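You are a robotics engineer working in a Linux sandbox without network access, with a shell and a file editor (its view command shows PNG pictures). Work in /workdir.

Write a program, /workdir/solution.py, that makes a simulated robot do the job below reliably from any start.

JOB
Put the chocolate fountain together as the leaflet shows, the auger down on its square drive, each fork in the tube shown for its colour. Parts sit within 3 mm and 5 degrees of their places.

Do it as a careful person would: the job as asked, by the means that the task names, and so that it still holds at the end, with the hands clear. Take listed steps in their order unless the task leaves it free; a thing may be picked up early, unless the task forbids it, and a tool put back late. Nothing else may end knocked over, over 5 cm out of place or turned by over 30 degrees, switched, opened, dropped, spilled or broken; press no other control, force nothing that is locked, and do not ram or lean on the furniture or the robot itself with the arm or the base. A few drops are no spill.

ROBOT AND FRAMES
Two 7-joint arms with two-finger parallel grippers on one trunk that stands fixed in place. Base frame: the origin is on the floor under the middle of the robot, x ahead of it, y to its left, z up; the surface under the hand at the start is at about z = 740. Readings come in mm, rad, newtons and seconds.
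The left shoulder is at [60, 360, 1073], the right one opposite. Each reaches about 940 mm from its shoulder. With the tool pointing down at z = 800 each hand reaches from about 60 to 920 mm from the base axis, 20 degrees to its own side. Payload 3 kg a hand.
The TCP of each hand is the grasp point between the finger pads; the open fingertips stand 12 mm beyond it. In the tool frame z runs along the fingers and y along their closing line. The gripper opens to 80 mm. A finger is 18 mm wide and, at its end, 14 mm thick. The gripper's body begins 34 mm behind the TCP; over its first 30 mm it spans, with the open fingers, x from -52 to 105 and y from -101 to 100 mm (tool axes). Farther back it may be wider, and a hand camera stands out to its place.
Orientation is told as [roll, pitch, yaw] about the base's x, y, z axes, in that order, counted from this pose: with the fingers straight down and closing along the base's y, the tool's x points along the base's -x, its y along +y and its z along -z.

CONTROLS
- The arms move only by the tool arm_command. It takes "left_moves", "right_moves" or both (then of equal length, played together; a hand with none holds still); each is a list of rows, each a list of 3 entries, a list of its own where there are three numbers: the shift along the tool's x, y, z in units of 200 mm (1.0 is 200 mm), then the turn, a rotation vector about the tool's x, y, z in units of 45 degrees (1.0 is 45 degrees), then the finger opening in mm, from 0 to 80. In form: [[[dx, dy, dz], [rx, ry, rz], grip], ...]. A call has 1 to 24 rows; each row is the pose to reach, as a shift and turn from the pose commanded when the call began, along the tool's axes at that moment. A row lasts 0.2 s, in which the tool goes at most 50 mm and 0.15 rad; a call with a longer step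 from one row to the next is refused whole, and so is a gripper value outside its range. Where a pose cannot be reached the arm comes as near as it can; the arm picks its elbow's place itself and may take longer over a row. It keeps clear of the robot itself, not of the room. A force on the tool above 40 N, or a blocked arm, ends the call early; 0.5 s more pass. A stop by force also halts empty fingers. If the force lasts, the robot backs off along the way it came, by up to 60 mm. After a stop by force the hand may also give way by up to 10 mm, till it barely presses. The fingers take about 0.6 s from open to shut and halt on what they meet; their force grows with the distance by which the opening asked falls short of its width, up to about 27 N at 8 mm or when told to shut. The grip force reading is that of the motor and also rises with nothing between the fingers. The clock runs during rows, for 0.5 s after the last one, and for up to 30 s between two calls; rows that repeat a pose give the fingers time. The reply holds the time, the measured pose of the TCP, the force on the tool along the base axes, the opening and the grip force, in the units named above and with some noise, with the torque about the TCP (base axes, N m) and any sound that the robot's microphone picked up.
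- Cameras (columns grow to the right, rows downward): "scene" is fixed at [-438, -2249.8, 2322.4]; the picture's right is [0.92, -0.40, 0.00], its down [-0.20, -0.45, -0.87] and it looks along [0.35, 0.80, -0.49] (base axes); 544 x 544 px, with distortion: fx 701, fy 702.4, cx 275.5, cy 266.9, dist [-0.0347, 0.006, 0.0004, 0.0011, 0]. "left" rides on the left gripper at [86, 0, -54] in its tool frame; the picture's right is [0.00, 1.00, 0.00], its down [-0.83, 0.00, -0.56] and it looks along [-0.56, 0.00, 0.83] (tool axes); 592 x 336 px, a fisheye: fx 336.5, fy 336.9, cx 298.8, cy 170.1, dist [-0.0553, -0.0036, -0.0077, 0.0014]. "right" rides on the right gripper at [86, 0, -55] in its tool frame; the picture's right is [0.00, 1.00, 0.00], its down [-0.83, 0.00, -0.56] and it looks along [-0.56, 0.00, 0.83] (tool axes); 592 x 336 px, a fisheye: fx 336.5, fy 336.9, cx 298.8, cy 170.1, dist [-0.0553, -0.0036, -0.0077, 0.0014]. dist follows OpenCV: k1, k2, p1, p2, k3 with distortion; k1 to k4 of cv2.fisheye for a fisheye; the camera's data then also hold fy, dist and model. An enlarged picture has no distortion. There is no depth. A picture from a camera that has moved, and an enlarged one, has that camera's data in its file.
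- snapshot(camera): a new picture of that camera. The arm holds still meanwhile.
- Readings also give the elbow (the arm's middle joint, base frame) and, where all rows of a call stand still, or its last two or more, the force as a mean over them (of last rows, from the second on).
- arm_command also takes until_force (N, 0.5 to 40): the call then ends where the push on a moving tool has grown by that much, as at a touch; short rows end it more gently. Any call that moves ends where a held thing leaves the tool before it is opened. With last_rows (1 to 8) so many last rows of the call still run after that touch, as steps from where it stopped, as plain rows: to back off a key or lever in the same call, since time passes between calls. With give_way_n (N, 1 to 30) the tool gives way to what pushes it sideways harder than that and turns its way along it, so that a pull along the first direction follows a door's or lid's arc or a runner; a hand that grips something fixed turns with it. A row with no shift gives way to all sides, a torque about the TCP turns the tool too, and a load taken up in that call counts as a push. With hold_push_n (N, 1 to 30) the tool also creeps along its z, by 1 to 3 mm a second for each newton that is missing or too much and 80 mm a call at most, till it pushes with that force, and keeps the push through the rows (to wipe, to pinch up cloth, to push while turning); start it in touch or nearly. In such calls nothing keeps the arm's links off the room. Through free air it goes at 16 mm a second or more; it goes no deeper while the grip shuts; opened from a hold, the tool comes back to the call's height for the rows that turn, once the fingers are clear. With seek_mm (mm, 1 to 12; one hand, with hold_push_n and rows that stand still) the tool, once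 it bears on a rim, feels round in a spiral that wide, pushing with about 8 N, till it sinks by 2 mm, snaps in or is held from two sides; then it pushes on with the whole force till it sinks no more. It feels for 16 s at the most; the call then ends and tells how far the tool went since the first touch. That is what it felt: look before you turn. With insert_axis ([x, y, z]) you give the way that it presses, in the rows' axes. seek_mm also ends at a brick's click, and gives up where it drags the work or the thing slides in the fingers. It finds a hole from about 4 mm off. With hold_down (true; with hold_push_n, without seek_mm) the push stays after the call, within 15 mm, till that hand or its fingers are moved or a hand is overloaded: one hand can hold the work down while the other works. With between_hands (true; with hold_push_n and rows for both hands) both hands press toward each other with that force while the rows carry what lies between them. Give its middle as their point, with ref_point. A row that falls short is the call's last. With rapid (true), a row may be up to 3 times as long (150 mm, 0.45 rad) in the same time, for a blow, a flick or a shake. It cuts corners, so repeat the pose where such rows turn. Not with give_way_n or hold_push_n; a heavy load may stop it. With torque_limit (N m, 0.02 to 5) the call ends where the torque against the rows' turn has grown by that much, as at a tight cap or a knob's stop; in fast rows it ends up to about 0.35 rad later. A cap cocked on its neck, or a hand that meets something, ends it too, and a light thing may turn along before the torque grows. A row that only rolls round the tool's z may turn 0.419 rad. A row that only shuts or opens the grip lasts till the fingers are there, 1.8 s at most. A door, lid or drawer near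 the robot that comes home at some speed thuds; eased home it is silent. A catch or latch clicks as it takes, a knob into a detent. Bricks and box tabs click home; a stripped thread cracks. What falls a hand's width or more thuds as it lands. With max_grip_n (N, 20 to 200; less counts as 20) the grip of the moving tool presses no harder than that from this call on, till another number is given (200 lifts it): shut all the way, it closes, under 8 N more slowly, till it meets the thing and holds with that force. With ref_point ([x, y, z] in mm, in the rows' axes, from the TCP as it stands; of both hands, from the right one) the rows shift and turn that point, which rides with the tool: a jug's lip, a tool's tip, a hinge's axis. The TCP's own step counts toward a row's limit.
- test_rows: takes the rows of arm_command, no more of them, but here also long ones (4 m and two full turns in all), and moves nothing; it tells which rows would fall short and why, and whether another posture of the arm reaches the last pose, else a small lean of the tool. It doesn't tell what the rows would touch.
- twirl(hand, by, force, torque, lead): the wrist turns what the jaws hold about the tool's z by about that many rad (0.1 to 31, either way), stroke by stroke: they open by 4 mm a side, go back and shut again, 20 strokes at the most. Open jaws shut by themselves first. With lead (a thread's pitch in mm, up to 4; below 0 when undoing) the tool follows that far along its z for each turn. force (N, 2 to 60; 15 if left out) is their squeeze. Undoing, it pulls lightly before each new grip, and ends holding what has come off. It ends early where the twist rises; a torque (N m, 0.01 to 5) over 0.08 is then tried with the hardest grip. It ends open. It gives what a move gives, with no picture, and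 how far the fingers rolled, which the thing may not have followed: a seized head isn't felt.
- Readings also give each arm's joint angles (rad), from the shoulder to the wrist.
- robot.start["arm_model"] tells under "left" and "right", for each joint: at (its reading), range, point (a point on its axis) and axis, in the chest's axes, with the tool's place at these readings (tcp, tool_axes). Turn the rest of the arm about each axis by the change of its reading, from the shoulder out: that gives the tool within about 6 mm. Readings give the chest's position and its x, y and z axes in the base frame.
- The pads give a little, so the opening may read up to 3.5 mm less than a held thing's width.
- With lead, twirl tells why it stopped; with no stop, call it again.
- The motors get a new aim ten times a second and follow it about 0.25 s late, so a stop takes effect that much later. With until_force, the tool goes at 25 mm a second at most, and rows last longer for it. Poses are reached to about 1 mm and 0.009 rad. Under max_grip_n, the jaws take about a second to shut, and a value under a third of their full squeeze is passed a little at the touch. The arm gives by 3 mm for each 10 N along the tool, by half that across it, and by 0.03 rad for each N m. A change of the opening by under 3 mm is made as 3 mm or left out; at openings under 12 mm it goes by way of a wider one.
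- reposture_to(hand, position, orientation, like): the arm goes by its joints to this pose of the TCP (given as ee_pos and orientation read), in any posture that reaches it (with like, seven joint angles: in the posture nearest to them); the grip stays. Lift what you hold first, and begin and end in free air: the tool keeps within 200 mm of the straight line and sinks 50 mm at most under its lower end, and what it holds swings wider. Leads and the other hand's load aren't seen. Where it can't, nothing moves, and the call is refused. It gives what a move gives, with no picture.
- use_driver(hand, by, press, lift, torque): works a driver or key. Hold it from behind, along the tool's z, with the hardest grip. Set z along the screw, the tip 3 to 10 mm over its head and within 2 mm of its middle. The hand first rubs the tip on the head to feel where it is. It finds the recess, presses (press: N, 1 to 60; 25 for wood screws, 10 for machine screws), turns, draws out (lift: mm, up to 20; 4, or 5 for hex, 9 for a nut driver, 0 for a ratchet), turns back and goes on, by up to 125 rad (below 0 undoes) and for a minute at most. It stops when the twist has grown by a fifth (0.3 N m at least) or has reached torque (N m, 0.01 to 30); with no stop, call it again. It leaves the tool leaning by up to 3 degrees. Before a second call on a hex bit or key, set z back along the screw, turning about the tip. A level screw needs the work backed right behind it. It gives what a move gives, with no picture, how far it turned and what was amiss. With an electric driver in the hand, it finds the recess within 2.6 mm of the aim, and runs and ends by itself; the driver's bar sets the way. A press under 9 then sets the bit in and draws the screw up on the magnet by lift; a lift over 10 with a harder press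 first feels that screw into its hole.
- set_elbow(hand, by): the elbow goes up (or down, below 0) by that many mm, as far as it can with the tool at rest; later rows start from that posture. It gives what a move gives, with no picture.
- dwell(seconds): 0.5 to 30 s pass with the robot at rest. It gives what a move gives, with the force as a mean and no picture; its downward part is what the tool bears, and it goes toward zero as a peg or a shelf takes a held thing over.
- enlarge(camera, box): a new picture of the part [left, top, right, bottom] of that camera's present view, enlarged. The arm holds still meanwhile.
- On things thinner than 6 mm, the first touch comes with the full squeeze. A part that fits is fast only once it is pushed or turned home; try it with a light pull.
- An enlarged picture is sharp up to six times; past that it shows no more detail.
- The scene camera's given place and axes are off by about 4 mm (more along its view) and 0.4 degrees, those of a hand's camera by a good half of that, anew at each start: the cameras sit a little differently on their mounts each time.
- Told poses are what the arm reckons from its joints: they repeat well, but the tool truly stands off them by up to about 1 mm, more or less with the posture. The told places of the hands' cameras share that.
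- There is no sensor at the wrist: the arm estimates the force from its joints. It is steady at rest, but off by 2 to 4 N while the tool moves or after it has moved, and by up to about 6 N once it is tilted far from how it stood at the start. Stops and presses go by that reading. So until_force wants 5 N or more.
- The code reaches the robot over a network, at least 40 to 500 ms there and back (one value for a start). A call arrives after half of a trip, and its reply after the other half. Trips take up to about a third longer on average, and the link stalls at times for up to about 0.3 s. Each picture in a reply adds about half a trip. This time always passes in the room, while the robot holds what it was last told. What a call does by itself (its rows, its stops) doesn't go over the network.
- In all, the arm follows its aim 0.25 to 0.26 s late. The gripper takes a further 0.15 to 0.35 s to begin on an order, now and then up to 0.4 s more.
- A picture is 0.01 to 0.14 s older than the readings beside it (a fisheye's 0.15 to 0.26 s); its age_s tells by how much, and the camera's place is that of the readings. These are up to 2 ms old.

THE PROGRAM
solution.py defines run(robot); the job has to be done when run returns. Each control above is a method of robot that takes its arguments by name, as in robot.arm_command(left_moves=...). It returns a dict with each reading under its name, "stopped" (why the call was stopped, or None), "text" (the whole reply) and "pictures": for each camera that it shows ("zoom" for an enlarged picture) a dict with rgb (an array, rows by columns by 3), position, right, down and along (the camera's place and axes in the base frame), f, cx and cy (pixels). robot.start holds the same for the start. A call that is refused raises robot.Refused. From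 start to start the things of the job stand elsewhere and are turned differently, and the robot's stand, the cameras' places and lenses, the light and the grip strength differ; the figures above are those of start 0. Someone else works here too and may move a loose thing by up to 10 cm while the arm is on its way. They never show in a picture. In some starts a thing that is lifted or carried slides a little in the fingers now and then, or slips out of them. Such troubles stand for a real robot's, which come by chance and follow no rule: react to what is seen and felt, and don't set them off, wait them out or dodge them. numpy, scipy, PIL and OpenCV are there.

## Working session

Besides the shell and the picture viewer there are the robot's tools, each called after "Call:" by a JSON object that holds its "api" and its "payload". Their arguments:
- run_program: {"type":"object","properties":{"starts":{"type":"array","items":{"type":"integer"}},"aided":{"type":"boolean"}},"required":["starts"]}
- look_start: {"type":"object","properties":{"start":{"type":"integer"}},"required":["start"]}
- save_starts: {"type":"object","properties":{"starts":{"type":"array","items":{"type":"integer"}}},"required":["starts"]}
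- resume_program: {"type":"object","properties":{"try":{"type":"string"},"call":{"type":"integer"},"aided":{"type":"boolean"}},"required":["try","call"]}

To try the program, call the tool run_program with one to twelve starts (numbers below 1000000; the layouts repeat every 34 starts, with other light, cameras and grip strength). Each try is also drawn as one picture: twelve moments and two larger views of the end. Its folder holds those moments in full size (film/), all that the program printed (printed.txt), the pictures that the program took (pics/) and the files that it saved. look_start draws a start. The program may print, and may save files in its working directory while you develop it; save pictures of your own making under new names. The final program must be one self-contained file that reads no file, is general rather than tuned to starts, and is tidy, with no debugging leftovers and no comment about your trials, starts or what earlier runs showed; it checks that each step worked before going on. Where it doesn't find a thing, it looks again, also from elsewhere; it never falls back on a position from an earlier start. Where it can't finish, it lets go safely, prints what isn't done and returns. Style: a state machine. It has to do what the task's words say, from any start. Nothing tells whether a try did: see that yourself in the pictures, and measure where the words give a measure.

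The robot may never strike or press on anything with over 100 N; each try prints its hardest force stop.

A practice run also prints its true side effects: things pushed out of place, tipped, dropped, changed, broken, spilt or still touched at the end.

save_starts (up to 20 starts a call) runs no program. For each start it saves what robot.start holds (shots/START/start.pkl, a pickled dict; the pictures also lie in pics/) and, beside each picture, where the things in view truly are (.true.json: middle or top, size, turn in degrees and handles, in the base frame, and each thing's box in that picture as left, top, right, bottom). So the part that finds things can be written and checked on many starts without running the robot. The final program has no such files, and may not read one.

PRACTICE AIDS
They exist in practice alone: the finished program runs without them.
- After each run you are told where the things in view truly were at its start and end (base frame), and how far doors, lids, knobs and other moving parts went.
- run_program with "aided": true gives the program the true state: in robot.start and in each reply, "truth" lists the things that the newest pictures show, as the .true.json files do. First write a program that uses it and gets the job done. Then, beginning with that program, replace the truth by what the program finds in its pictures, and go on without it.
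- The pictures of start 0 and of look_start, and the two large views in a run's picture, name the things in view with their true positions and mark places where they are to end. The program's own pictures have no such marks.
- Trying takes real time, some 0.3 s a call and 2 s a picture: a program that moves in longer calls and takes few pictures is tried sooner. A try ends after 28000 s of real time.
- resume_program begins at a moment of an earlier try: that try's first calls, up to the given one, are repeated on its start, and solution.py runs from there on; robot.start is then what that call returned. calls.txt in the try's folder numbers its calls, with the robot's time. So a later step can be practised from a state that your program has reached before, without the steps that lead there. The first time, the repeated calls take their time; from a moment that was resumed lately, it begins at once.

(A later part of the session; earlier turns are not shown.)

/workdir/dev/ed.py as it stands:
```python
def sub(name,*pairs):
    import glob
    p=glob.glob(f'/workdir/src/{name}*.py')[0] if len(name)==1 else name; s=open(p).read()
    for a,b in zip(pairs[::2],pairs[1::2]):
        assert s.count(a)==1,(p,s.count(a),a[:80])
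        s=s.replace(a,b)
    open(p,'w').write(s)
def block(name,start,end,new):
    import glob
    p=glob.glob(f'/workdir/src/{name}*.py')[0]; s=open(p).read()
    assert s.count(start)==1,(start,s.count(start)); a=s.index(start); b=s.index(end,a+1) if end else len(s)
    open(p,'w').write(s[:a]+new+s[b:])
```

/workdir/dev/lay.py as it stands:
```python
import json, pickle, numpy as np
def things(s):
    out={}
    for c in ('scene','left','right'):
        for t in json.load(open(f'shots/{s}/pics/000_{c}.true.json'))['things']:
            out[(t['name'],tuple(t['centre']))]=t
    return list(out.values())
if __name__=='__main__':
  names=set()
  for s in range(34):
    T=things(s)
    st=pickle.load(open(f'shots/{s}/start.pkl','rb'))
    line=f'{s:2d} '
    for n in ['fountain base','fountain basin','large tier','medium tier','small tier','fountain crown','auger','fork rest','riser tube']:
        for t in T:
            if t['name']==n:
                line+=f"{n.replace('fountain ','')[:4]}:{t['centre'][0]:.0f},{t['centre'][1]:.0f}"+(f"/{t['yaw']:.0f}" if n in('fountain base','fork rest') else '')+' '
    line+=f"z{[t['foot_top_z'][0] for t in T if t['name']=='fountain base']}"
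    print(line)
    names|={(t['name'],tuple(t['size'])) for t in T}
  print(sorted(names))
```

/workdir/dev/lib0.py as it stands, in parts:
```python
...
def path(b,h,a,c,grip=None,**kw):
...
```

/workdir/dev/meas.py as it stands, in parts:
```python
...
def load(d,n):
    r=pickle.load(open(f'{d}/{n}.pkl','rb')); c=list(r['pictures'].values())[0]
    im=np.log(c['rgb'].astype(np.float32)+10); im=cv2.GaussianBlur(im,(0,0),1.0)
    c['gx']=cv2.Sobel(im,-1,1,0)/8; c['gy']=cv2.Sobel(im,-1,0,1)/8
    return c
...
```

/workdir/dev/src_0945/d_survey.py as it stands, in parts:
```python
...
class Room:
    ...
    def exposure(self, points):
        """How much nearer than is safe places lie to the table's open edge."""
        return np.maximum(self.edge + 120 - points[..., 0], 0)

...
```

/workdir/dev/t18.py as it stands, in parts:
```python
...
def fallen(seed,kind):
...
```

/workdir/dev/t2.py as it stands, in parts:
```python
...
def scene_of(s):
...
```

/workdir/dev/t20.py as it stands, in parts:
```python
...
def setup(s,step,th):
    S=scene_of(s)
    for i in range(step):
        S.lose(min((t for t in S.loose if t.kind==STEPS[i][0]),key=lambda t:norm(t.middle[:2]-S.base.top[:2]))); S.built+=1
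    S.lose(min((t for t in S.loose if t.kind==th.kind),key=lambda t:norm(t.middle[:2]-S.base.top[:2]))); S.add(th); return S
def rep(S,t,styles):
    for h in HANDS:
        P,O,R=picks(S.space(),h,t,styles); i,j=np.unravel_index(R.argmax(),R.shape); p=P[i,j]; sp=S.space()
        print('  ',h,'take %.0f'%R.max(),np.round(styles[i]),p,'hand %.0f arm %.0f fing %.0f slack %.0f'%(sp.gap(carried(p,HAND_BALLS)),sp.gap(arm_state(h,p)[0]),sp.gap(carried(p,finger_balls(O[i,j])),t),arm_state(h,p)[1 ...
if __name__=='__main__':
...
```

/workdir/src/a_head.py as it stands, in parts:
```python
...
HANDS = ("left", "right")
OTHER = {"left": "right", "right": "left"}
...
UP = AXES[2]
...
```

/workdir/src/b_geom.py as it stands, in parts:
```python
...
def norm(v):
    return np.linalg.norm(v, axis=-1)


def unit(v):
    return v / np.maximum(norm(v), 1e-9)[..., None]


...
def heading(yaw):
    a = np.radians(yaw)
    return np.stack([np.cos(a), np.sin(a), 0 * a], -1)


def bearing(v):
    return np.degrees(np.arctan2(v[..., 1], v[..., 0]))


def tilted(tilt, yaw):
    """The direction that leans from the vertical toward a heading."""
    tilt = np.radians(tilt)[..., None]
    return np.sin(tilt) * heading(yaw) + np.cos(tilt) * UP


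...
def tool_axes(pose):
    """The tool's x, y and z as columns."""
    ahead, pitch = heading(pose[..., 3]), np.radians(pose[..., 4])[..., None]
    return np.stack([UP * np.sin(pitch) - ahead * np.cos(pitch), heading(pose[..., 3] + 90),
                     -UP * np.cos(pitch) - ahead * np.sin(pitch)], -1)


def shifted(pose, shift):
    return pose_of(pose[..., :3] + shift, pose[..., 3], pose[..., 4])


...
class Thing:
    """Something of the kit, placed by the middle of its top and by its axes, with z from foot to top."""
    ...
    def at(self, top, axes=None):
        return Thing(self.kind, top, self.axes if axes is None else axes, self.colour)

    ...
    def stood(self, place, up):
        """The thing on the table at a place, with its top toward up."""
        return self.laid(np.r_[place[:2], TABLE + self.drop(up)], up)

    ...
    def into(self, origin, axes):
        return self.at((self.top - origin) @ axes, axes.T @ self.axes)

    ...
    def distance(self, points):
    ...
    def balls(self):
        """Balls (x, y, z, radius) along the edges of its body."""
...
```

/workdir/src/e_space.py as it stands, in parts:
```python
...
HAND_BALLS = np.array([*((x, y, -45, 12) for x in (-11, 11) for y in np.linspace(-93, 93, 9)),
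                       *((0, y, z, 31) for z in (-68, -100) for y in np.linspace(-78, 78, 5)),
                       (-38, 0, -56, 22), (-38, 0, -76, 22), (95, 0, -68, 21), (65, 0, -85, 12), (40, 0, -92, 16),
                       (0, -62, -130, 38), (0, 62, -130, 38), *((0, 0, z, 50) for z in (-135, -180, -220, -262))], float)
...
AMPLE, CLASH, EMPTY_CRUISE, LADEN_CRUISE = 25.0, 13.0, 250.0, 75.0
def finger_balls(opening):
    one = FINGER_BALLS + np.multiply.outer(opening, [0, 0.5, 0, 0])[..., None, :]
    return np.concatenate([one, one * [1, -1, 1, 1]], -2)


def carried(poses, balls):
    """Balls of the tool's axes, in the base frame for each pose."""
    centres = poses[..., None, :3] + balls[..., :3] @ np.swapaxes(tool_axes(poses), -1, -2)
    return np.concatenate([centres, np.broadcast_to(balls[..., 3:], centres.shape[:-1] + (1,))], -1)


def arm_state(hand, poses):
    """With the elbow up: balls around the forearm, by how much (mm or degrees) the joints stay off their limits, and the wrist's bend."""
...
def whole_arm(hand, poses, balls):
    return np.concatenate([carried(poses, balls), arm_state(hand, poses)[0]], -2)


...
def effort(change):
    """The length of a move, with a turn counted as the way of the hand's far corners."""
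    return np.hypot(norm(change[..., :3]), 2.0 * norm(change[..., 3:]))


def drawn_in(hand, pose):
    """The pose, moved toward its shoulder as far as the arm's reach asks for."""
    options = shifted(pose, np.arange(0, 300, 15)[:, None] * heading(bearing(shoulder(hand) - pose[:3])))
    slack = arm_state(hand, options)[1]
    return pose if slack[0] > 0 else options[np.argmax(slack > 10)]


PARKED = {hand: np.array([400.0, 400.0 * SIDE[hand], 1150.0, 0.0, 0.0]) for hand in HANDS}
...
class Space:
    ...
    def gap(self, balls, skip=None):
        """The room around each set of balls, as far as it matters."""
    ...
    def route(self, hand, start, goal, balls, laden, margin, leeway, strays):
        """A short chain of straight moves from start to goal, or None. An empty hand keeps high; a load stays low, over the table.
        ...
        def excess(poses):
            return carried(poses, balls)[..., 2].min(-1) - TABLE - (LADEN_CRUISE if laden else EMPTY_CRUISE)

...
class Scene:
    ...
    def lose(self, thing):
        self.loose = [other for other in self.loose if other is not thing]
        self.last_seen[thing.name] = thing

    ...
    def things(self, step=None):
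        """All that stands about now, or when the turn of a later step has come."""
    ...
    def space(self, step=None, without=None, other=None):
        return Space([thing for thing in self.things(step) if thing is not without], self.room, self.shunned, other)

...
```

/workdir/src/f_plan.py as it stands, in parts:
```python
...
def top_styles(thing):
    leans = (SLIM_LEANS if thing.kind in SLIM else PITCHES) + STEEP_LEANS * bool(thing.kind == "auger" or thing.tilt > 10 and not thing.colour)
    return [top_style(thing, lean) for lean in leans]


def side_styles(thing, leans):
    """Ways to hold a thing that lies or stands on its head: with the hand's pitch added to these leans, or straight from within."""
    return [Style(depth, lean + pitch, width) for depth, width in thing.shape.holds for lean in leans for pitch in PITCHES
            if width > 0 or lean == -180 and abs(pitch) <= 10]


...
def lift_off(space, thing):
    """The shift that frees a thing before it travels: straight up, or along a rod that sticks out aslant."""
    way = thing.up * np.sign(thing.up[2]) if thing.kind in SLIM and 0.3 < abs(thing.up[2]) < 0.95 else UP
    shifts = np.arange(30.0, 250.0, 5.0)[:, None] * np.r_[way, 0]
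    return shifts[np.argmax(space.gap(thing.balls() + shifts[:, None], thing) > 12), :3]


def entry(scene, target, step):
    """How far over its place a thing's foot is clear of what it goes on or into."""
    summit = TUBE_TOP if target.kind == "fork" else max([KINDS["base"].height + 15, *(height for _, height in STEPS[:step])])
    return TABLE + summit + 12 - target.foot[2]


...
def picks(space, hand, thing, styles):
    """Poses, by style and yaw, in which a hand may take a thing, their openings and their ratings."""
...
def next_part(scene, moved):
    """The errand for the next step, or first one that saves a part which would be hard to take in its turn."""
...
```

View /workdir/runs/035_start433/film.png

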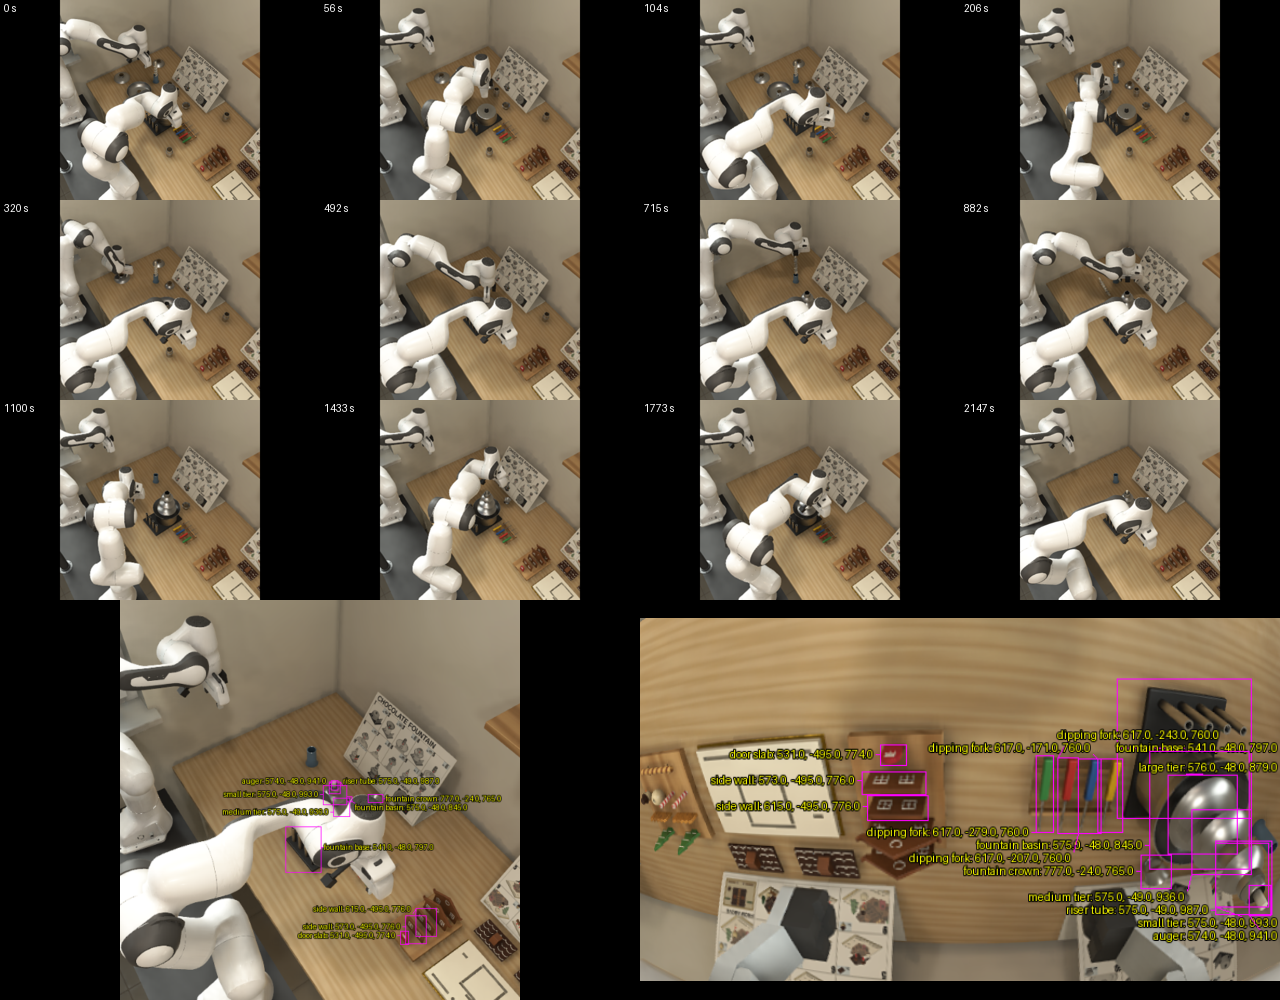

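```bash
cd /workdir; sed -n '/take aside crown right -17/,/recover/p;/take seat crown right -34/,/recover/p;/take seat crown right -25/,/recover/p' runs/035_start433/log.txt | cut -c1-220; grep mounts runs/035_start433/log.txt | cut -c1-260; sed -n '658,666p;745,752p;834,841p' runs/035_start433/calls.txt | tr '\n' ';'; cat dev/x7.py; cat dev/y1.py; cat > dev/t24.py <<'E'
from t20 import *
S0=scene_of(433%34); print(S0.base.top,S0.room.leaflet,S0.room.left)
up=unit(np.array([775.6,-24.4,0])-np.array([762.7,-34.2,0])); print(bearing(up))
t=Thing('crown',[0,0,0]).stood(np.array([776,-24.4]),tilted(79.,37.)); S=setup(433%34,8,t); S.base=S.base.at(np.r_[574.5,-48.3,840]); sp=S.space()
for p in ([762.7,-34.2,762.,217.,-4.4],[762.7,-33.9,762.,51.5,6.4],[762.8,-34.,762.4,29.3,5.4]):
    p=np.array(p); B=carried(p,HAND_BALLS)
    print(p,'room %.0f'%(S.room.distance(B[:,:3])-B[:,3]).min(),{x.name:round(float((x.distance(B[:,:3])-B[:,3]).min())) for x in S.things() if (x.distance(B[:,:3])-B[:,3]).min()<15},'arm %.0f'%sp.gap(arm_state('right',p)[0]),'fing %.1f'%sp.gap(carried(p,finger_balls(61.)),t))
rep(S,t,top_styles(t)); rep(S,t,side_styles(t,(-90,90,-180)))
E
python dev/t24.py
```

```text
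[653 t1347] take aside crown right -17 pick[762.7 -34.2 762.  217.   -4.4] drop[ 403.8 -230.   762.2  180.    -4. ]
   fit#662 crown 0.57 d[ 0.9 -0.2  0.8] up36.9 ERR[-0.5 -0.5  0.5] tilt79
take: the right hand has met something on its way to the crown
[665 t1382] recover
[733 t1531] take seat crown right -34 pick[762.7 -33.9 762.   51.5   6.4] drop[ 574.2  -48.1 1040.   -37.5    0. ]
   fit#745 crown 0.52 d[ 0.2 -0.4  1.2] up37.1 ERR[-0.9 -0.8  0.9] tilt79
take: the right hand has met something on its way to the crown
[751 t1569] recover
[824 t1727] take seat crown right -25 pick[762.8 -34.  762.4  29.3   5.4] drop[ 575.2  -48.6 1040.   -37.5    0. ]
   fit#835 crown 0.53 d[ 0.5 -0.2  0.1] up36.7 ERR[-0.8 -0.5  1. ] tilt79
take: the right hand has met something on its way to the crown
[840 t1761] recover
   mounts {'left': [-1.49, -2.16, 0.14, -0.3, 0.07, -0.09], 'right': [2.05, 2.15, -2.56, -0.07, -0.24, 0.1]} [574.4 -48.2 840. ] -177.87010218831463 left 588.0 edge 246.0 far 1022.7999999999952
658 1370.5 s arm_command;659 1373.0 s arm_command;660 1374.3 s reposture_to;661 1375.8 s dwell;662 1376.2 s enlarge;663 1377.8 s arm_command;664 1380.6 s arm_command;665 1382.5 s arm_command;666 1383.6 s arm_command;745 1559.5 s enlarge;746 1561.0 s arm_command;747 1562.2 s arm_command;748 1563.3 s arm_command;749 1564.5 s arm_command;750 1567.1 s arm_command;751 1569.0 s arm_command;752 1570.2 s arm_command;834 1752.2 s dwell;835 1752.6 s enlarge;836 1754.1 s arm_command;837 1755.2 s arm_command;838 1756.3 s arm_command;839 1758.8 s arm_command;840 1760.8 s arm_command;841 1761.9 s arm_command;
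# resume harness: _BUILT, _LOST={kind:(x,y,z)}, _MOUNT, _BASE=(x,y,yaw), _PLANTED
def _survey(self):
    rig,scene=self.rig,self.scene
    rig.mount={h:np.array(m) for h,m in _MOUNT.items()}
    rig.yaw.update(globals().get('_YAW',{}))
    scene.base=Thing('base',[_BASE[0],_BASE[1],840],turned(_BASE[2])); scene.built=_BUILT
    self.first_views=self.look_over(); plan=Plan(self.first_views,*SURVEY_AREA,1.5)
    kinds=[k for k,_ in STEPS[_BUILT:] if k!='auger']
    for k,p in _LOST.items():
        if k in kinds: kinds.remove(k)
        t=Thing(k,np.array(p,float)+KINDS[k].height/2*UP); scene.last_seen[t.name]=t
    parts=find_parts(plan,['pot',*kinds],scene.things()+list(scene.last_seen.values())); forks=find_forks(plan,COLOURS,[scene.base,*parts])
    scene.pot=next(p for p in parts if p.kind=='pot'); scene.loose=[p for p in parts if p.kind!='pot']+forks+([scene.in_pot()] if 'auger' not in _LOST and _BUILT<8 else [])
    scene.rest=np.mean([t.middle[:2] for t in forks],0)
    self.read_leaflet(); scene.room=Room(self.first_views,scene.things()+list(scene.last_seen.values()),np.r_[scene.room.leaflet-[0,MARKS_ASIDE],TABLE]); self.calibrated=True
    print(' '.join(f'{t.colour or t.kind}{t.top[:2].round().astype(int)}' for t in scene.loose), scene.room.edge, scene.room.left)
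    return self.choose
Job.survey=_survey
_prog=Job.choose
def _ch(self):
    if self.progress()>=globals().get('_UNTIL',99): return self.finish
    return _prog(self)
_ch.__name__='choose'; Job.choose=_ch
_init=Rig.__init__
def _i2(self,robot):
    P={h:robot.snapshot(camera=h)['pictures'][h] for h in HANDS}; robot.start=dict(robot.dwell(seconds=0.5),pictures=P); _init(self,robot)
Rig.__init__=_i2
_BUILT=4; _UNTIL=5; _LOST={'medium':(380,197,757)}; _BASE=(486.9,28.5,45.63); _MOST=4
_MOUNT={'left': [0.1, 0.17, 1.72, 0.1, 0.18, -0.02], 'right': [-0.39, -0.74, -2.39, 0.21, -0.08, 0.01]}
[573. -47. 840.] [825.  30.] 585.0
37.223570805090546
[763. -34. 762. 217.  -4.] room -3 {'crown': 2} arm -10 fing 17.6
[763. -34. 762.  52.   6.] room -4 {'crown': 1} arm -12 fing 17.5
[763. -34. 762.  29.   5.] room 17 {'basin': 8, 'crown': 2} arm -13 fing 18.0
   left take -557 [ -0. -55.  57.] [789. -15. 769.  60.  23.] hand -38 arm 51 fing -8 slack -31
   right take -616 [ -0. -55.  57.] [789. -15. 769.  37.  24.] hand -24 arm -24 fing 4 slack -95
   left take -106 [33 90 45] [ 763.  -34.  762. -143.   11.] hand 10 arm -42 fing 17 slack 6
   right take -16 [33 75 45] [763. -34. 762. 217.  -4.] hand -3 arm -9 fing 18 slack 10
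```

```bash
cd /workdir; cp -r src dev/src_1540; cat > dev/t25.py <<'E'
from t2 import *
import os
np.set_printoptions(suppress=True,precision=0,linewidth=200)
CACHE='/tmp/errands.pkl'
def errands(s):
    S=scene_of(s); moved=Counter(); out=[]
    while S.built<9:
        e=next_part(S,moved); out.append((S.loose.index(e.thing),e.purpose,e.hand,e.pick,e.drop,(e.target.kind,e.target.top,e.target.axes),e.score))
        if e.purpose=='aside': moved[e.thing.name]+=1; S.lose(e.thing); S.loose.append(e.target)
        else: S.lose(e.thing); S.built+=1
    return out
C=pickle.load(open(CACHE,'rb')) if os.path.exists(CACHE) else {}
rows={}; t0=time.time(); fails=0
for s in range(0,34,int(sys.argv[1])):
    if s not in C: C[s]=errands(s); pickle.dump(C,open(CACHE,'wb'))
    S=scene_of(s)
    for i,purpose,hand,pick,drop,tg,score in C[s]:
        th=S.loose[i]; tg=Thing(*tg); S.lose(th); load=th.into(pick[:3],tool_axes(pick)); balls=np.concatenate([HAND_BALLS,finger_balls(th.shape.width),load.balls()])
        start=shifted(pick,lift_off(S.space(),th)); goal=drawn_in(hand,shifted(drop,(40 if purpose=='aside' else entry(S,tg,S.built)+25)*UP))
        sp=S.space(other=whole_arm(OTHER[hand],PARKED[OTHER[hand]],HAND_BALLS)); r=None
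        if score>-40:
          for k,care in enumerate(((22, 2, 0), (10, 2, 0), (10, 2, 50), (10, 30, 50), (2, 30, 50))):
            r=sp.route(hand,start,goal,balls,True,*care)
            if r is not None: break
          if r is None: fails+=1
          else:
            P=np.r_[[start],r]; H=P[:,2]-pick[2]; D=np.r_[0,np.cumsum(effort(np.diff(P,axis=0)))]; h=np.interp(np.linspace(0,D[-1],50),D,H)
            rows.setdefault(th.kind,[]).append([*np.interp([50,150,300],D,H),h.mean(),(h<45).mean()*100,D[-1],len(r)*10,k*100,max(H.max()-H[-1],0)])
            if len(sys.argv)>2 and th.kind==sys.argv[2]: print(s,hand,'care',k,' '.join(str(np.r_[p[:2],p[2]-pick[2],p[3]]) for p in P))
        if purpose=='aside': S.loose.append(tg)
        else: S.built+=1
print('kind      h@50 h@150 h@300 mean %low length legs*10 care*100 overshoot')
for k,v in rows.items(): print(f'{k:8s}',len(v),np.mean(v,0))
print('fails',fails,'%.0fs'%(time.time()-t0))
E
timeout 570 python dev/t25.py 2 riser
```

```text
0 right care 0 [ 807. -140.   30.  135.] [ 807. -140.   75.  135.] [ 648. -241.  152.   30.] [664. -41. 152.  30.]
0 right care 0 [ 510. -300.   30.    8.] [ 510. -300.   75.    8.] [ 607. -136.  207.   30.] [664. -41. 207.  30.]
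0 right care 0 [ 874. -337.   30.  165.] [ 874. -337.   75.  165.] [ 581. -223.   68.   30.] [ 618. -141.  263.   30.] [664. -41. 263.  30.]
2 left care 0 [ 496. -195.   30.  -52.] [ 496. -195.   75.  -52.] [548. -62. 152. -30.] [589.  41. 152. -30.]
2 right care 0 [ 791. -152.   30.   15.] [ 791. -152.   75.   15.] [ 661. -152.  130.   15.] [589.  41. 207.  38.]
2 right care 0 [ 530. -353.   30.   -8.] [ 530. -353.  130.   -8.] [589.  41. 263.  38.]
4 right care 0 [ 774. -188.   30.   30.] [ 774. -188.   75.   30.] [669. -57. 152.  38.] [601.  29. 152.  38.]
4 right care 0 [ 775. -268.   30.    8.] [ 775. -268.   75.    8.] [601.  29. 207.  38.]
4 right care 0 [ 866. -259.   30.  172.] [ 866. -259.   75.  172.] [ 736. -118.   68.   38.] [601.  29. 308.  38.] [601.  29. 263.  38.]
6 left care 0 [ 508. -201.   30.  -52.] [ 508. -201.   75.  -52.] [542. -81. 152. -30.] [571.  25. 152. -30.]
6 right care 0 [ 803. -105.   30.   22.] [ 803. -105.   75.   22.] [746. -73.  68.  38.] [667. -29. 207.  38.] [571.  25. 207.  38.]
6 right care 0 [ 889. -221.   90. -120.] [ 759. -221.  135. -120.] [ 430. -330.  318. -120.] [570.  30. 263. 105.]
8 left care 0 [ 802.   53.   30. -158.] [ 802.   53.   75. -158.] [ 672.   53.  200. -158.] [460. -30.  85. -45.] [460. -30.  40. -45.]
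8 right care 0 [460. -30.  30.  38.] [460. -30. 130.  38.] [546.   8. 152.  38.] [647.  53. 152.  38.]
8 right care 0 [ 787. -334.   30.   15.] [ 787. -334.   75.   15.] [647.  53. 207.  38.]
8 right care 0 [ 689. -372.   30.   75.] [ 689. -372.   75.   75.] [ 667. -146.   68.  -30.] [658. -57. 263. -30.] [647.  53. 263. -30.]
10 right care 0 [ 524. -236.   30.   15.] [ 524. -236.   75.   15.] [ 554. -114.  152.   38.] [580.  -7. 152.  38.]
10 right care 0 [ 659. -374.   30.   75.] [ 659. -374.   75.   75.] [580.  -7. 207.  38.]
10 right care 0 [ 828. -325.   30.    0.] [ 828. -325.   75.    0.] [ 703. -165.   68.   38.] [648. -94. 263.  38.] [580.  -7. 263.  38.]
12 right care 0 [770. -59.  30.  22.] [770. -59.  75.  22.] [653.  22. 152.  45.] [563.  85. 152.  45.]
12 right care 0 [ 655. -171.   30.   15.] [ 655. -171.   75.   15.] [600. -18. 207.  45.] [563.  85. 207.  45.]
12 right care 0 [ 840. -290.   30.    8.] [ 840. -290.   75.    8.] [681. -76.  68.  45.] [628.  -3. 263.  45.] [563.  85. 263.  45.]
14 right care 0 [730. -17.  30. 105.] [730. -17. 130. 105.] [665.  29. 152.  45.] [575.  92. 152.  45.]
14 right care 0 [ 797. -316.   30.   15.] [ 797. -316.   75.   15.] [575.  92. 207.  45.]
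14 right care 0 [ 941. -221.   30. -150.] [ 912. -225.   75. -150.] [730. -41.  68. -52.] [558. -20. 263. -52.] [578.  88. 263. -52.]
16 right care 0 [810. -71.  30. 158.] [810. -71.  75. 158.] [680. -71. 200. 158.] [640.  29. 152.  38.]
16 right care 0 [ 629. -359.   30.  -68.] [ 629. -359.   75.  -68.] [640.  29. 207.  38.]
16 right care 0 [ 812. -346.   30.    0.] [ 812. -346.   75.    0.] [ 682. -346.  130.    0.] [640.  29. 263.  38.]
18 right care 0 [775. -88.  30.  22.] [775. -88.  75.  22.] [651. -45. 152.  38.] [547.  -9. 152.  38.]
18 right care 0 [ 441. -283.   30.   15.] [ 441. -283.   75.   15.] [ 507. -111.  207.   38.] [547.  -9. 207.  38.]
18 right care 0 [ 856. -230.   30.    0.] [ 856. -230.   75.    0.] [ 709. -125.   68.   38.] [636. -73. 263.  38.] [547.  -9. 263.  38.]
20 right care 0 [ 538. -287.   30.    8.] [ 538. -287.   75.    8.] [559. -88. 152.  38.] [570.  22. 152.  38.]
20 right care 0 [ 651. -366.   30.   68.] [ 651. -366.   75.   68.] [570.  22. 207.  38.]
20 right care 0 [ 888. -282.   30.  180.] [ 888. -282.   75.  180.] [ 715. -116.   68.   38.] [570.  22. 308.  38.] [570.  22. 263.  38.]
22 left care 0 [724. 121.  30. -22.] [721. 120.  68. -30.] [594. 121. 200. -22.] [533.  50. 152. -30.]
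22 left care 0 [ 459. -188.   30.  -52.] [ 459. -188.  130.  -52.] [533.  50. 207. -30.]
22 right care 0 [ 863. -182.   30. -105.] [ 600. -330.  318. -105.] [537.  46. 263. -52.]
24 left care 0 [ 532. -252.   30.  -52.] [ 532. -252.   75.  -52.] [592. -77. 152. -30.] [627.  27. 152. -30.]
24 right care 0 [ 697. -340.   30.  -60.] [ 697. -340.   75.  -60.] [627.  27. 207.  38.]
24 right care 0 [ 948. -267.   30. -150.] [ 948. -267.   75. -150.] [ 600. -330.  318. -150.] [ 430. -100.  318.  112.] [625.  32. 263. 112.]
26 right care 0 [ 712. -112.   30.   22.] [ 712. -112.  130.   22.] [632. -40. 152.  38.] [551.  34. 152.  38.]
26 left care 0 [809. 106.  30. -15.] [809. 106.  75. -15.] [743.  88.  68. -30.] [657.  64. 207. -30.] [551.  34. 207. -30.]
26 right care 0 [ 827. -132.   30.   15.] [ 827. -132.   75.   15.] [722. -69.  68.  38.] [645. -23. 263.  38.] [551.  34. 263.  38.]
28 right care 0 [ 756. -181.   30.  -15.] [ 756. -181.   75.  -15.] [ 626. -181.  130.  -15.] [591. -62. 152.  30.] [652.  30. 152.  30.]
28 right care 0 [ 791. -325.   30.   15.] [ 791. -325.   75.   15.] [652.  30. 207.  30.]
28 right care 0 [ 582. -362.   30.  -45.] [ 582. -362.   75.  -45.] [633. -79. 263.  30.] [652.  30. 263.  30.]
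30 left care 0 [651. 236.  30.  52.] [651. 236.  75.  52.] [475. 197. 152. -45.] [642.  87. 152. -45.]
30 right care 0 [ 751. -296.   30.  -68.] [ 751. -296.   75.  -68.] [642.  87. 207.  38.]
30 right care 0 [ 639. -312.   30.  -68.] [ 639. -312.   75.  -68.] [641. -23. 263.  38.] [642.  87. 263.  38.]
32 right care 0 [ 715. -150.   30.   15.] [ 715. -150.   75.   15.] [637. -26. 152.  38.] [579.  68. 152.  38.]
32 right care 0 [ 756. -242.   30.    8.] [ 756. -242.   75.    8.] [ 678. -106.   68.   38.] [634. -28. 207.  38.] [579.  68. 207.  38.]
32 right care 0 [ 680. -289.   30.  -60.] [ 680. -289.  130.  -60.] [579.  68. 263.  38.]
kind      h@50 h@150 h@300 mean %low length legs*10 care*100 overshoot
basin    17 [ 77. 125. 152. 118.   6. 325.  29.   0.   0.]
riser    52 [ 77. 113. 156. 141.   4. 508.  30.   0.  10.]
large    17 [ 74. 119. 164. 149.   4. 564.  25.   0.   0.]
medium   17 [ 74. 119. 180. 194.   3. 777.  35.  18.  26.]
small    18 [ 78. 139. 250. 201.   4. 508.  33.  17.   9.]
auger    17 [109. 156. 230. 202.   0. 503.  22.   0.   2.]
crown    21 [ 76. 146. 235. 209.   4. 682.  34.  14.  24.]
fails 0 172s
```

```bash
cd /workdir; python - <<'E'
import sys; sys.path.insert(0,'/workdir/dev')
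from ed import sub
sub('e',
'AMPLE, CLASH, EMPTY_CRUISE, LADEN_CRUISE = 25.0, 13.0, 250.0, 75.0','AMPLE, CLASH, EMPTY_CRUISE, LADEN_CRUISE = 25.0, 13.0, 250.0, 37.0',
'''        for aside, (away, down) in itertools.product((0, -60, 60) * laden, ((200, excess(goal)), (200, 0), (110, 0))):
            nodes.append(drawn_in(hand, shifted(goal, away * heading(bearing(start - goal) + aside) - down * UP)))
        for end, lift, pull in itertools.product((start, goal), (45, 100, 170, 250, 330, 410), (0, 130)):
''','''        for way in heading(bearing(start - goal) + np.array((0, -30, 30, -65, 65) * laden)):
            for away, down in ((190, excess(goal)), (190, excess(goal) - 22), (190, 0), (110, 0)):
                nodes.append(drawn_in(hand, shifted(goal, away * way - down * UP)))
            nodes.append(drawn_in(hand, shifted(start, -100 * way)))
        for end, lift, pull in itertools.product((start, goal), (22,) * laden + (45, 100, 170, 250, 330, 410), (0, 130)):
''',
'''        steps, low, high = nodes[:, None] - nodes, np.maximum(-excess(nodes), 0), np.maximum(excess(nodes), 0)
        cost = effort(steps) + 15 + norm(steps[..., :2]) * np.maximum(low[:, None], low) / 40
        bends = arm_state(hand, nodes + np.linspace(0.1, 0.9, 5)[:, None, None, None] * steps)[2]
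        cost += effort(steps) * np.maximum(35 - bends, 0).mean(0) / 3
        if laden:
            cost += effort(steps) * (high[:, None] + high) / 200 + 4 * self.room.exposure(nodes)
''','''        steps, low, high = nodes[:, None] - nodes, np.maximum(-excess(nodes), 0), np.maximum(excess(nodes), 0)
        shares = np.linspace(0.1, 0.9, 5)[:, None, None]
        cost = effort(steps) + 15 + norm(steps[..., :2]) * np.maximum(low[:, None], low) / 40
        cost += effort(steps) * np.maximum(35 - arm_state(hand, nodes + shares[..., None] * steps)[2], 0).mean(0) / 3
        if laden:
            cost += effort(steps) * np.sqrt((high + shares * (high[:, None] - high)) / 8).mean(0) + 8 * self.room.exposure(nodes)
''')
E
timeout 570 python dev/t25.py 2 riser | awk 'NR%3==0 || !/care [0-9]/'
```

```text
0 right care 0 [ 874. -337.   30.  165.] [ 816. -256.   30.  165.] [ 609. -137.  263.   30.] [664. -41. 263.  30.]
2 right care 0 [ 530. -353.   30.   -8.] [572. -68. 263.  38.] [589.  41. 263.  38.]
4 right care 0 [ 866. -259.   30.  172.] [ 798. -185.   30.  172.] [601.  29. 285.  38.] [601.  29. 263.  38.]
6 right care 0 [ 889. -221.   90. -120.] [ 600. -100.  318. -120.] [440.  30. 285. 105.] [570.  30. 263. 105.]
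8 right care 0 [ 787. -334.   30.   15.] [ 753. -240.   30.   15.] [647.  53. 229.  38.] [647.  53. 207.  38.]
10 right care 0 [ 659. -374.   30.   75.] [ 562. -352.   30.   75.] [ 522. -188.   30.   38.] [ 547. -112.  207.   38.] [580.  -7. 207.  38.]
12 right care 0 [ 655. -171.   30.   15.] [600. -18. 207.  45.] [563.  85. 207.  45.]
14 right care 0 [ 797. -316.   30.   15.] [575.  92. 207.  45.]
16 right care 0 [ 629. -359.   30.  -68.] [ 629. -359.   52.  -68.] [640.  29. 207.  38.]
18 right care 0 [ 441. -283.   30.   15.] [ 478. -186.   30.   38.] [ 507. -111.  207.   38.] [547.  -9. 207.  38.]
20 right care 0 [ 651. -366.   30.   68.] [ 651. -366.   52.   68.] [570.  22. 207.  38.]
22 left care 0 [ 459. -188.   30.  -52.] [501. -55. 207. -30.] [533.  50. 207. -30.]
24 right care 0 [ 697. -340.   30.  -60.] [627.  27. 229.  38.] [627.  27. 207.  38.]
26 left care 0 [809. 106.  30. -15.] [657.  64. 207. -30.] [551.  34. 207. -30.]
28 right care 0 [ 791. -325.   30.   15.] [ 755. -232.   30.   15.] [692. -73. 207.  30.] [652.  30. 207.  30.]
30 right care 0 [ 751. -296.   30.  -68.] [ 751. -296.   52.  -68.] [642.  87. 207.  38.]
32 right care 0 [ 756. -242.   30.    8.] [ 706. -155.   30.    8.] [634. -28. 207.  38.] [579.  68. 207.  38.]
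kind      h@50 h@150 h@300 mean %low length legs*10 care*100 overshoot
basin    17 [ 64. 124. 152. 113.   8. 307.  23.   0.   0.]
riser    52 [ 54. 101. 160. 135.  13. 481.  27.   0.  13.]
large    17 [ 35.  64. 137. 124.  20. 560.  28.   0.   0.]
medium   17 [ 46.  91. 169. 179.  15. 762.  34.  18.  24.]
small    18 [ 62. 133. 253. 197.   9. 498.  25.  17.   6.]
auger    17 [110. 157. 227. 198.   0. 484.  21.   0.   9.]
crown    21 [ 64. 134. 233. 206.   7. 673.  28.  10.  33.]
fails 0 41s
```

```bash
cd /workdir; cat > dev/t26.py <<'E'
from t20 import *
def anyway(S,t):
    u=t.stood(t.middle,UP); sp=S.space(without=t); sp.things.append(u)
    return max((picks(sp,h,u,top_styles(u))[2].max(),h) for h in HANDS)
if __name__=='__main__':
  t=Thing('crown',[0,0,0]).stood(np.array([776,-24.4]),tilted(79.,37.)); S=setup(433%34,8,t); print('433',anyway(S,t))
  n=0
  for seed in range(int(sys.argv[1]),int(sys.argv[2])):
    s,S,t=fallen(seed,'crown')
    if t.tilt<10: continue
    n+=1; styles=top_styles(t)+side_styles(t,(-90,90,-180)); a=max(picks(S.space(),h,t,styles)[2].max() for h in HANDS)
    if a<2: print(seed,'s',s,t.middle,'tilt %.0f'%t.tilt,'rel',(t.middle-S.base.top)[:2],'take %.0f'%a,'any %.0f %s'%anyway(S,t),flush=True)
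  print('n',n)
E
(timeout 280 python dev/t26.py 0 60 > /tmp/a.txt & timeout 280 python dev/t26.py 60 120 > /tmp/b.txt; wait); cat /tmp/a.txt /tmp/b.txt
```

```text
433 (np.float64(-9.06637658151768), 'right')
3 s 27 [707.  58. 765.] tilt 79 rel [188. -21.] take -2 any 22 left
4 s 24 [841.  81. 756.] tilt 180 rel [213.  54.] take -11 any -9 left
8 s 24 [772.  30. 765.] tilt 79 rel [145.   3.] take -8 any -17 left
11 s 4 [779. -16. 765.] tilt 79 rel [178. -45.] take -24 any 8 right
12 s 20 [ 841. -188.  765.] tilt 79 rel [ 270. -210.] take -6 any 22 right
13 s 30 [844. 116. 756.] tilt 180 rel [201.  29.] take -73 any -71 left
15 s 31 [827. -87. 756.] tilt 180 rel [229. -53.] take -12 any -14 right
20 s 30 [820. 135. 765.] tilt 79 rel [178.  48.] take -89 any -17 left
23 s 1 [819. -10. 756.] tilt 180 rel [212.  20.] take -9 any -8 left
29 s 31 [ 727. -150.  765.] tilt 79 rel [ 129. -115.] take -15 any 16 right
30 s 3 [712.  57. 765.] tilt 79 rel [122.  73.] take -80 any 11 left
34 s 2 [763.   4. 765.] tilt 79 rel [174. -37.] take -13 any 13 right
36 s 13 [685.  45. 765.] tilt 79 rel [113.  34.] take -21 any 3 left
53 s 25 [ 759. -117.  765.] tilt 79 rel [186. -70.] take -21 any 11 right
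54 s 10 [764.  79. 765.] tilt 79 rel [184.  86.] take -7 any 22 left
58 s 17 [765.  -7. 765.] tilt 79 rel [216.  -2.] take -42 any 7 left
n 41
433 (np.float64(-9.06637658151768), 'right')
60 s 5 [583. -28. 765.] tilt 79 rel [ 62. -90.] take -6 any -1 right
65 s 5 [700. -91. 765.] tilt 79 rel [ 179. -153.] take -8 any 25 right
71 s 32 [706. -10. 765.] tilt 79 rel [127. -78.] take -0 any 7 right
74 s 6 [625. 128. 756.] tilt 180 rel [ 54. 103.] take -2 any 1 left
75 s 22 [718.  78. 765.] tilt 79 rel [184.  28.] take -13 any 22 left
79 s 3 [836. -22. 756.] tilt 180 rel [246.  -6.] take -12 any -11 right
80 s 30 [758.  67. 756.] tilt 180 rel [116. -20.] take -76 any -76 left
85 s 24 [808.  59. 765.] tilt 79 rel [181.  32.] take -34 any -13 left
88 s 17 [738. -39. 765.] tilt 79 rel [189. -34.] take -7 any 8 right
91 s 24 [778.  24. 765.] tilt 79 rel [150.  -3.] take -92 any -20 left
94 s 1 [755. -85. 765.] tilt 79 rel [148. -55.] take -83 any 15 right
98 s 11 [832.  97. 756.] tilt 180 rel [167.  59.] take -72 any -70 left
101 s 10 [690.  20. 756.] tilt 180 rel [109.  27.] take -2 any -0 left
104 s 23 [829. -47. 756.] tilt 180 rel [195. -79.] take -7 any -4 right
108 s 0 [842. -26. 756.] tilt 180 rel [178.  15.] take -89 any -87 left
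111 s 16 [ 827. -149.  765.] tilt 79 rel [ 187. -178.] take 1 any 23 right
112 s 6 [759. -45. 765.] tilt 79 rel [188. -70.] take -12 any 16 right
116 s 8 [ 970. -321.  765.] tilt 79 rel [ 323. -374.] take -513 any -518 right
n 40
```

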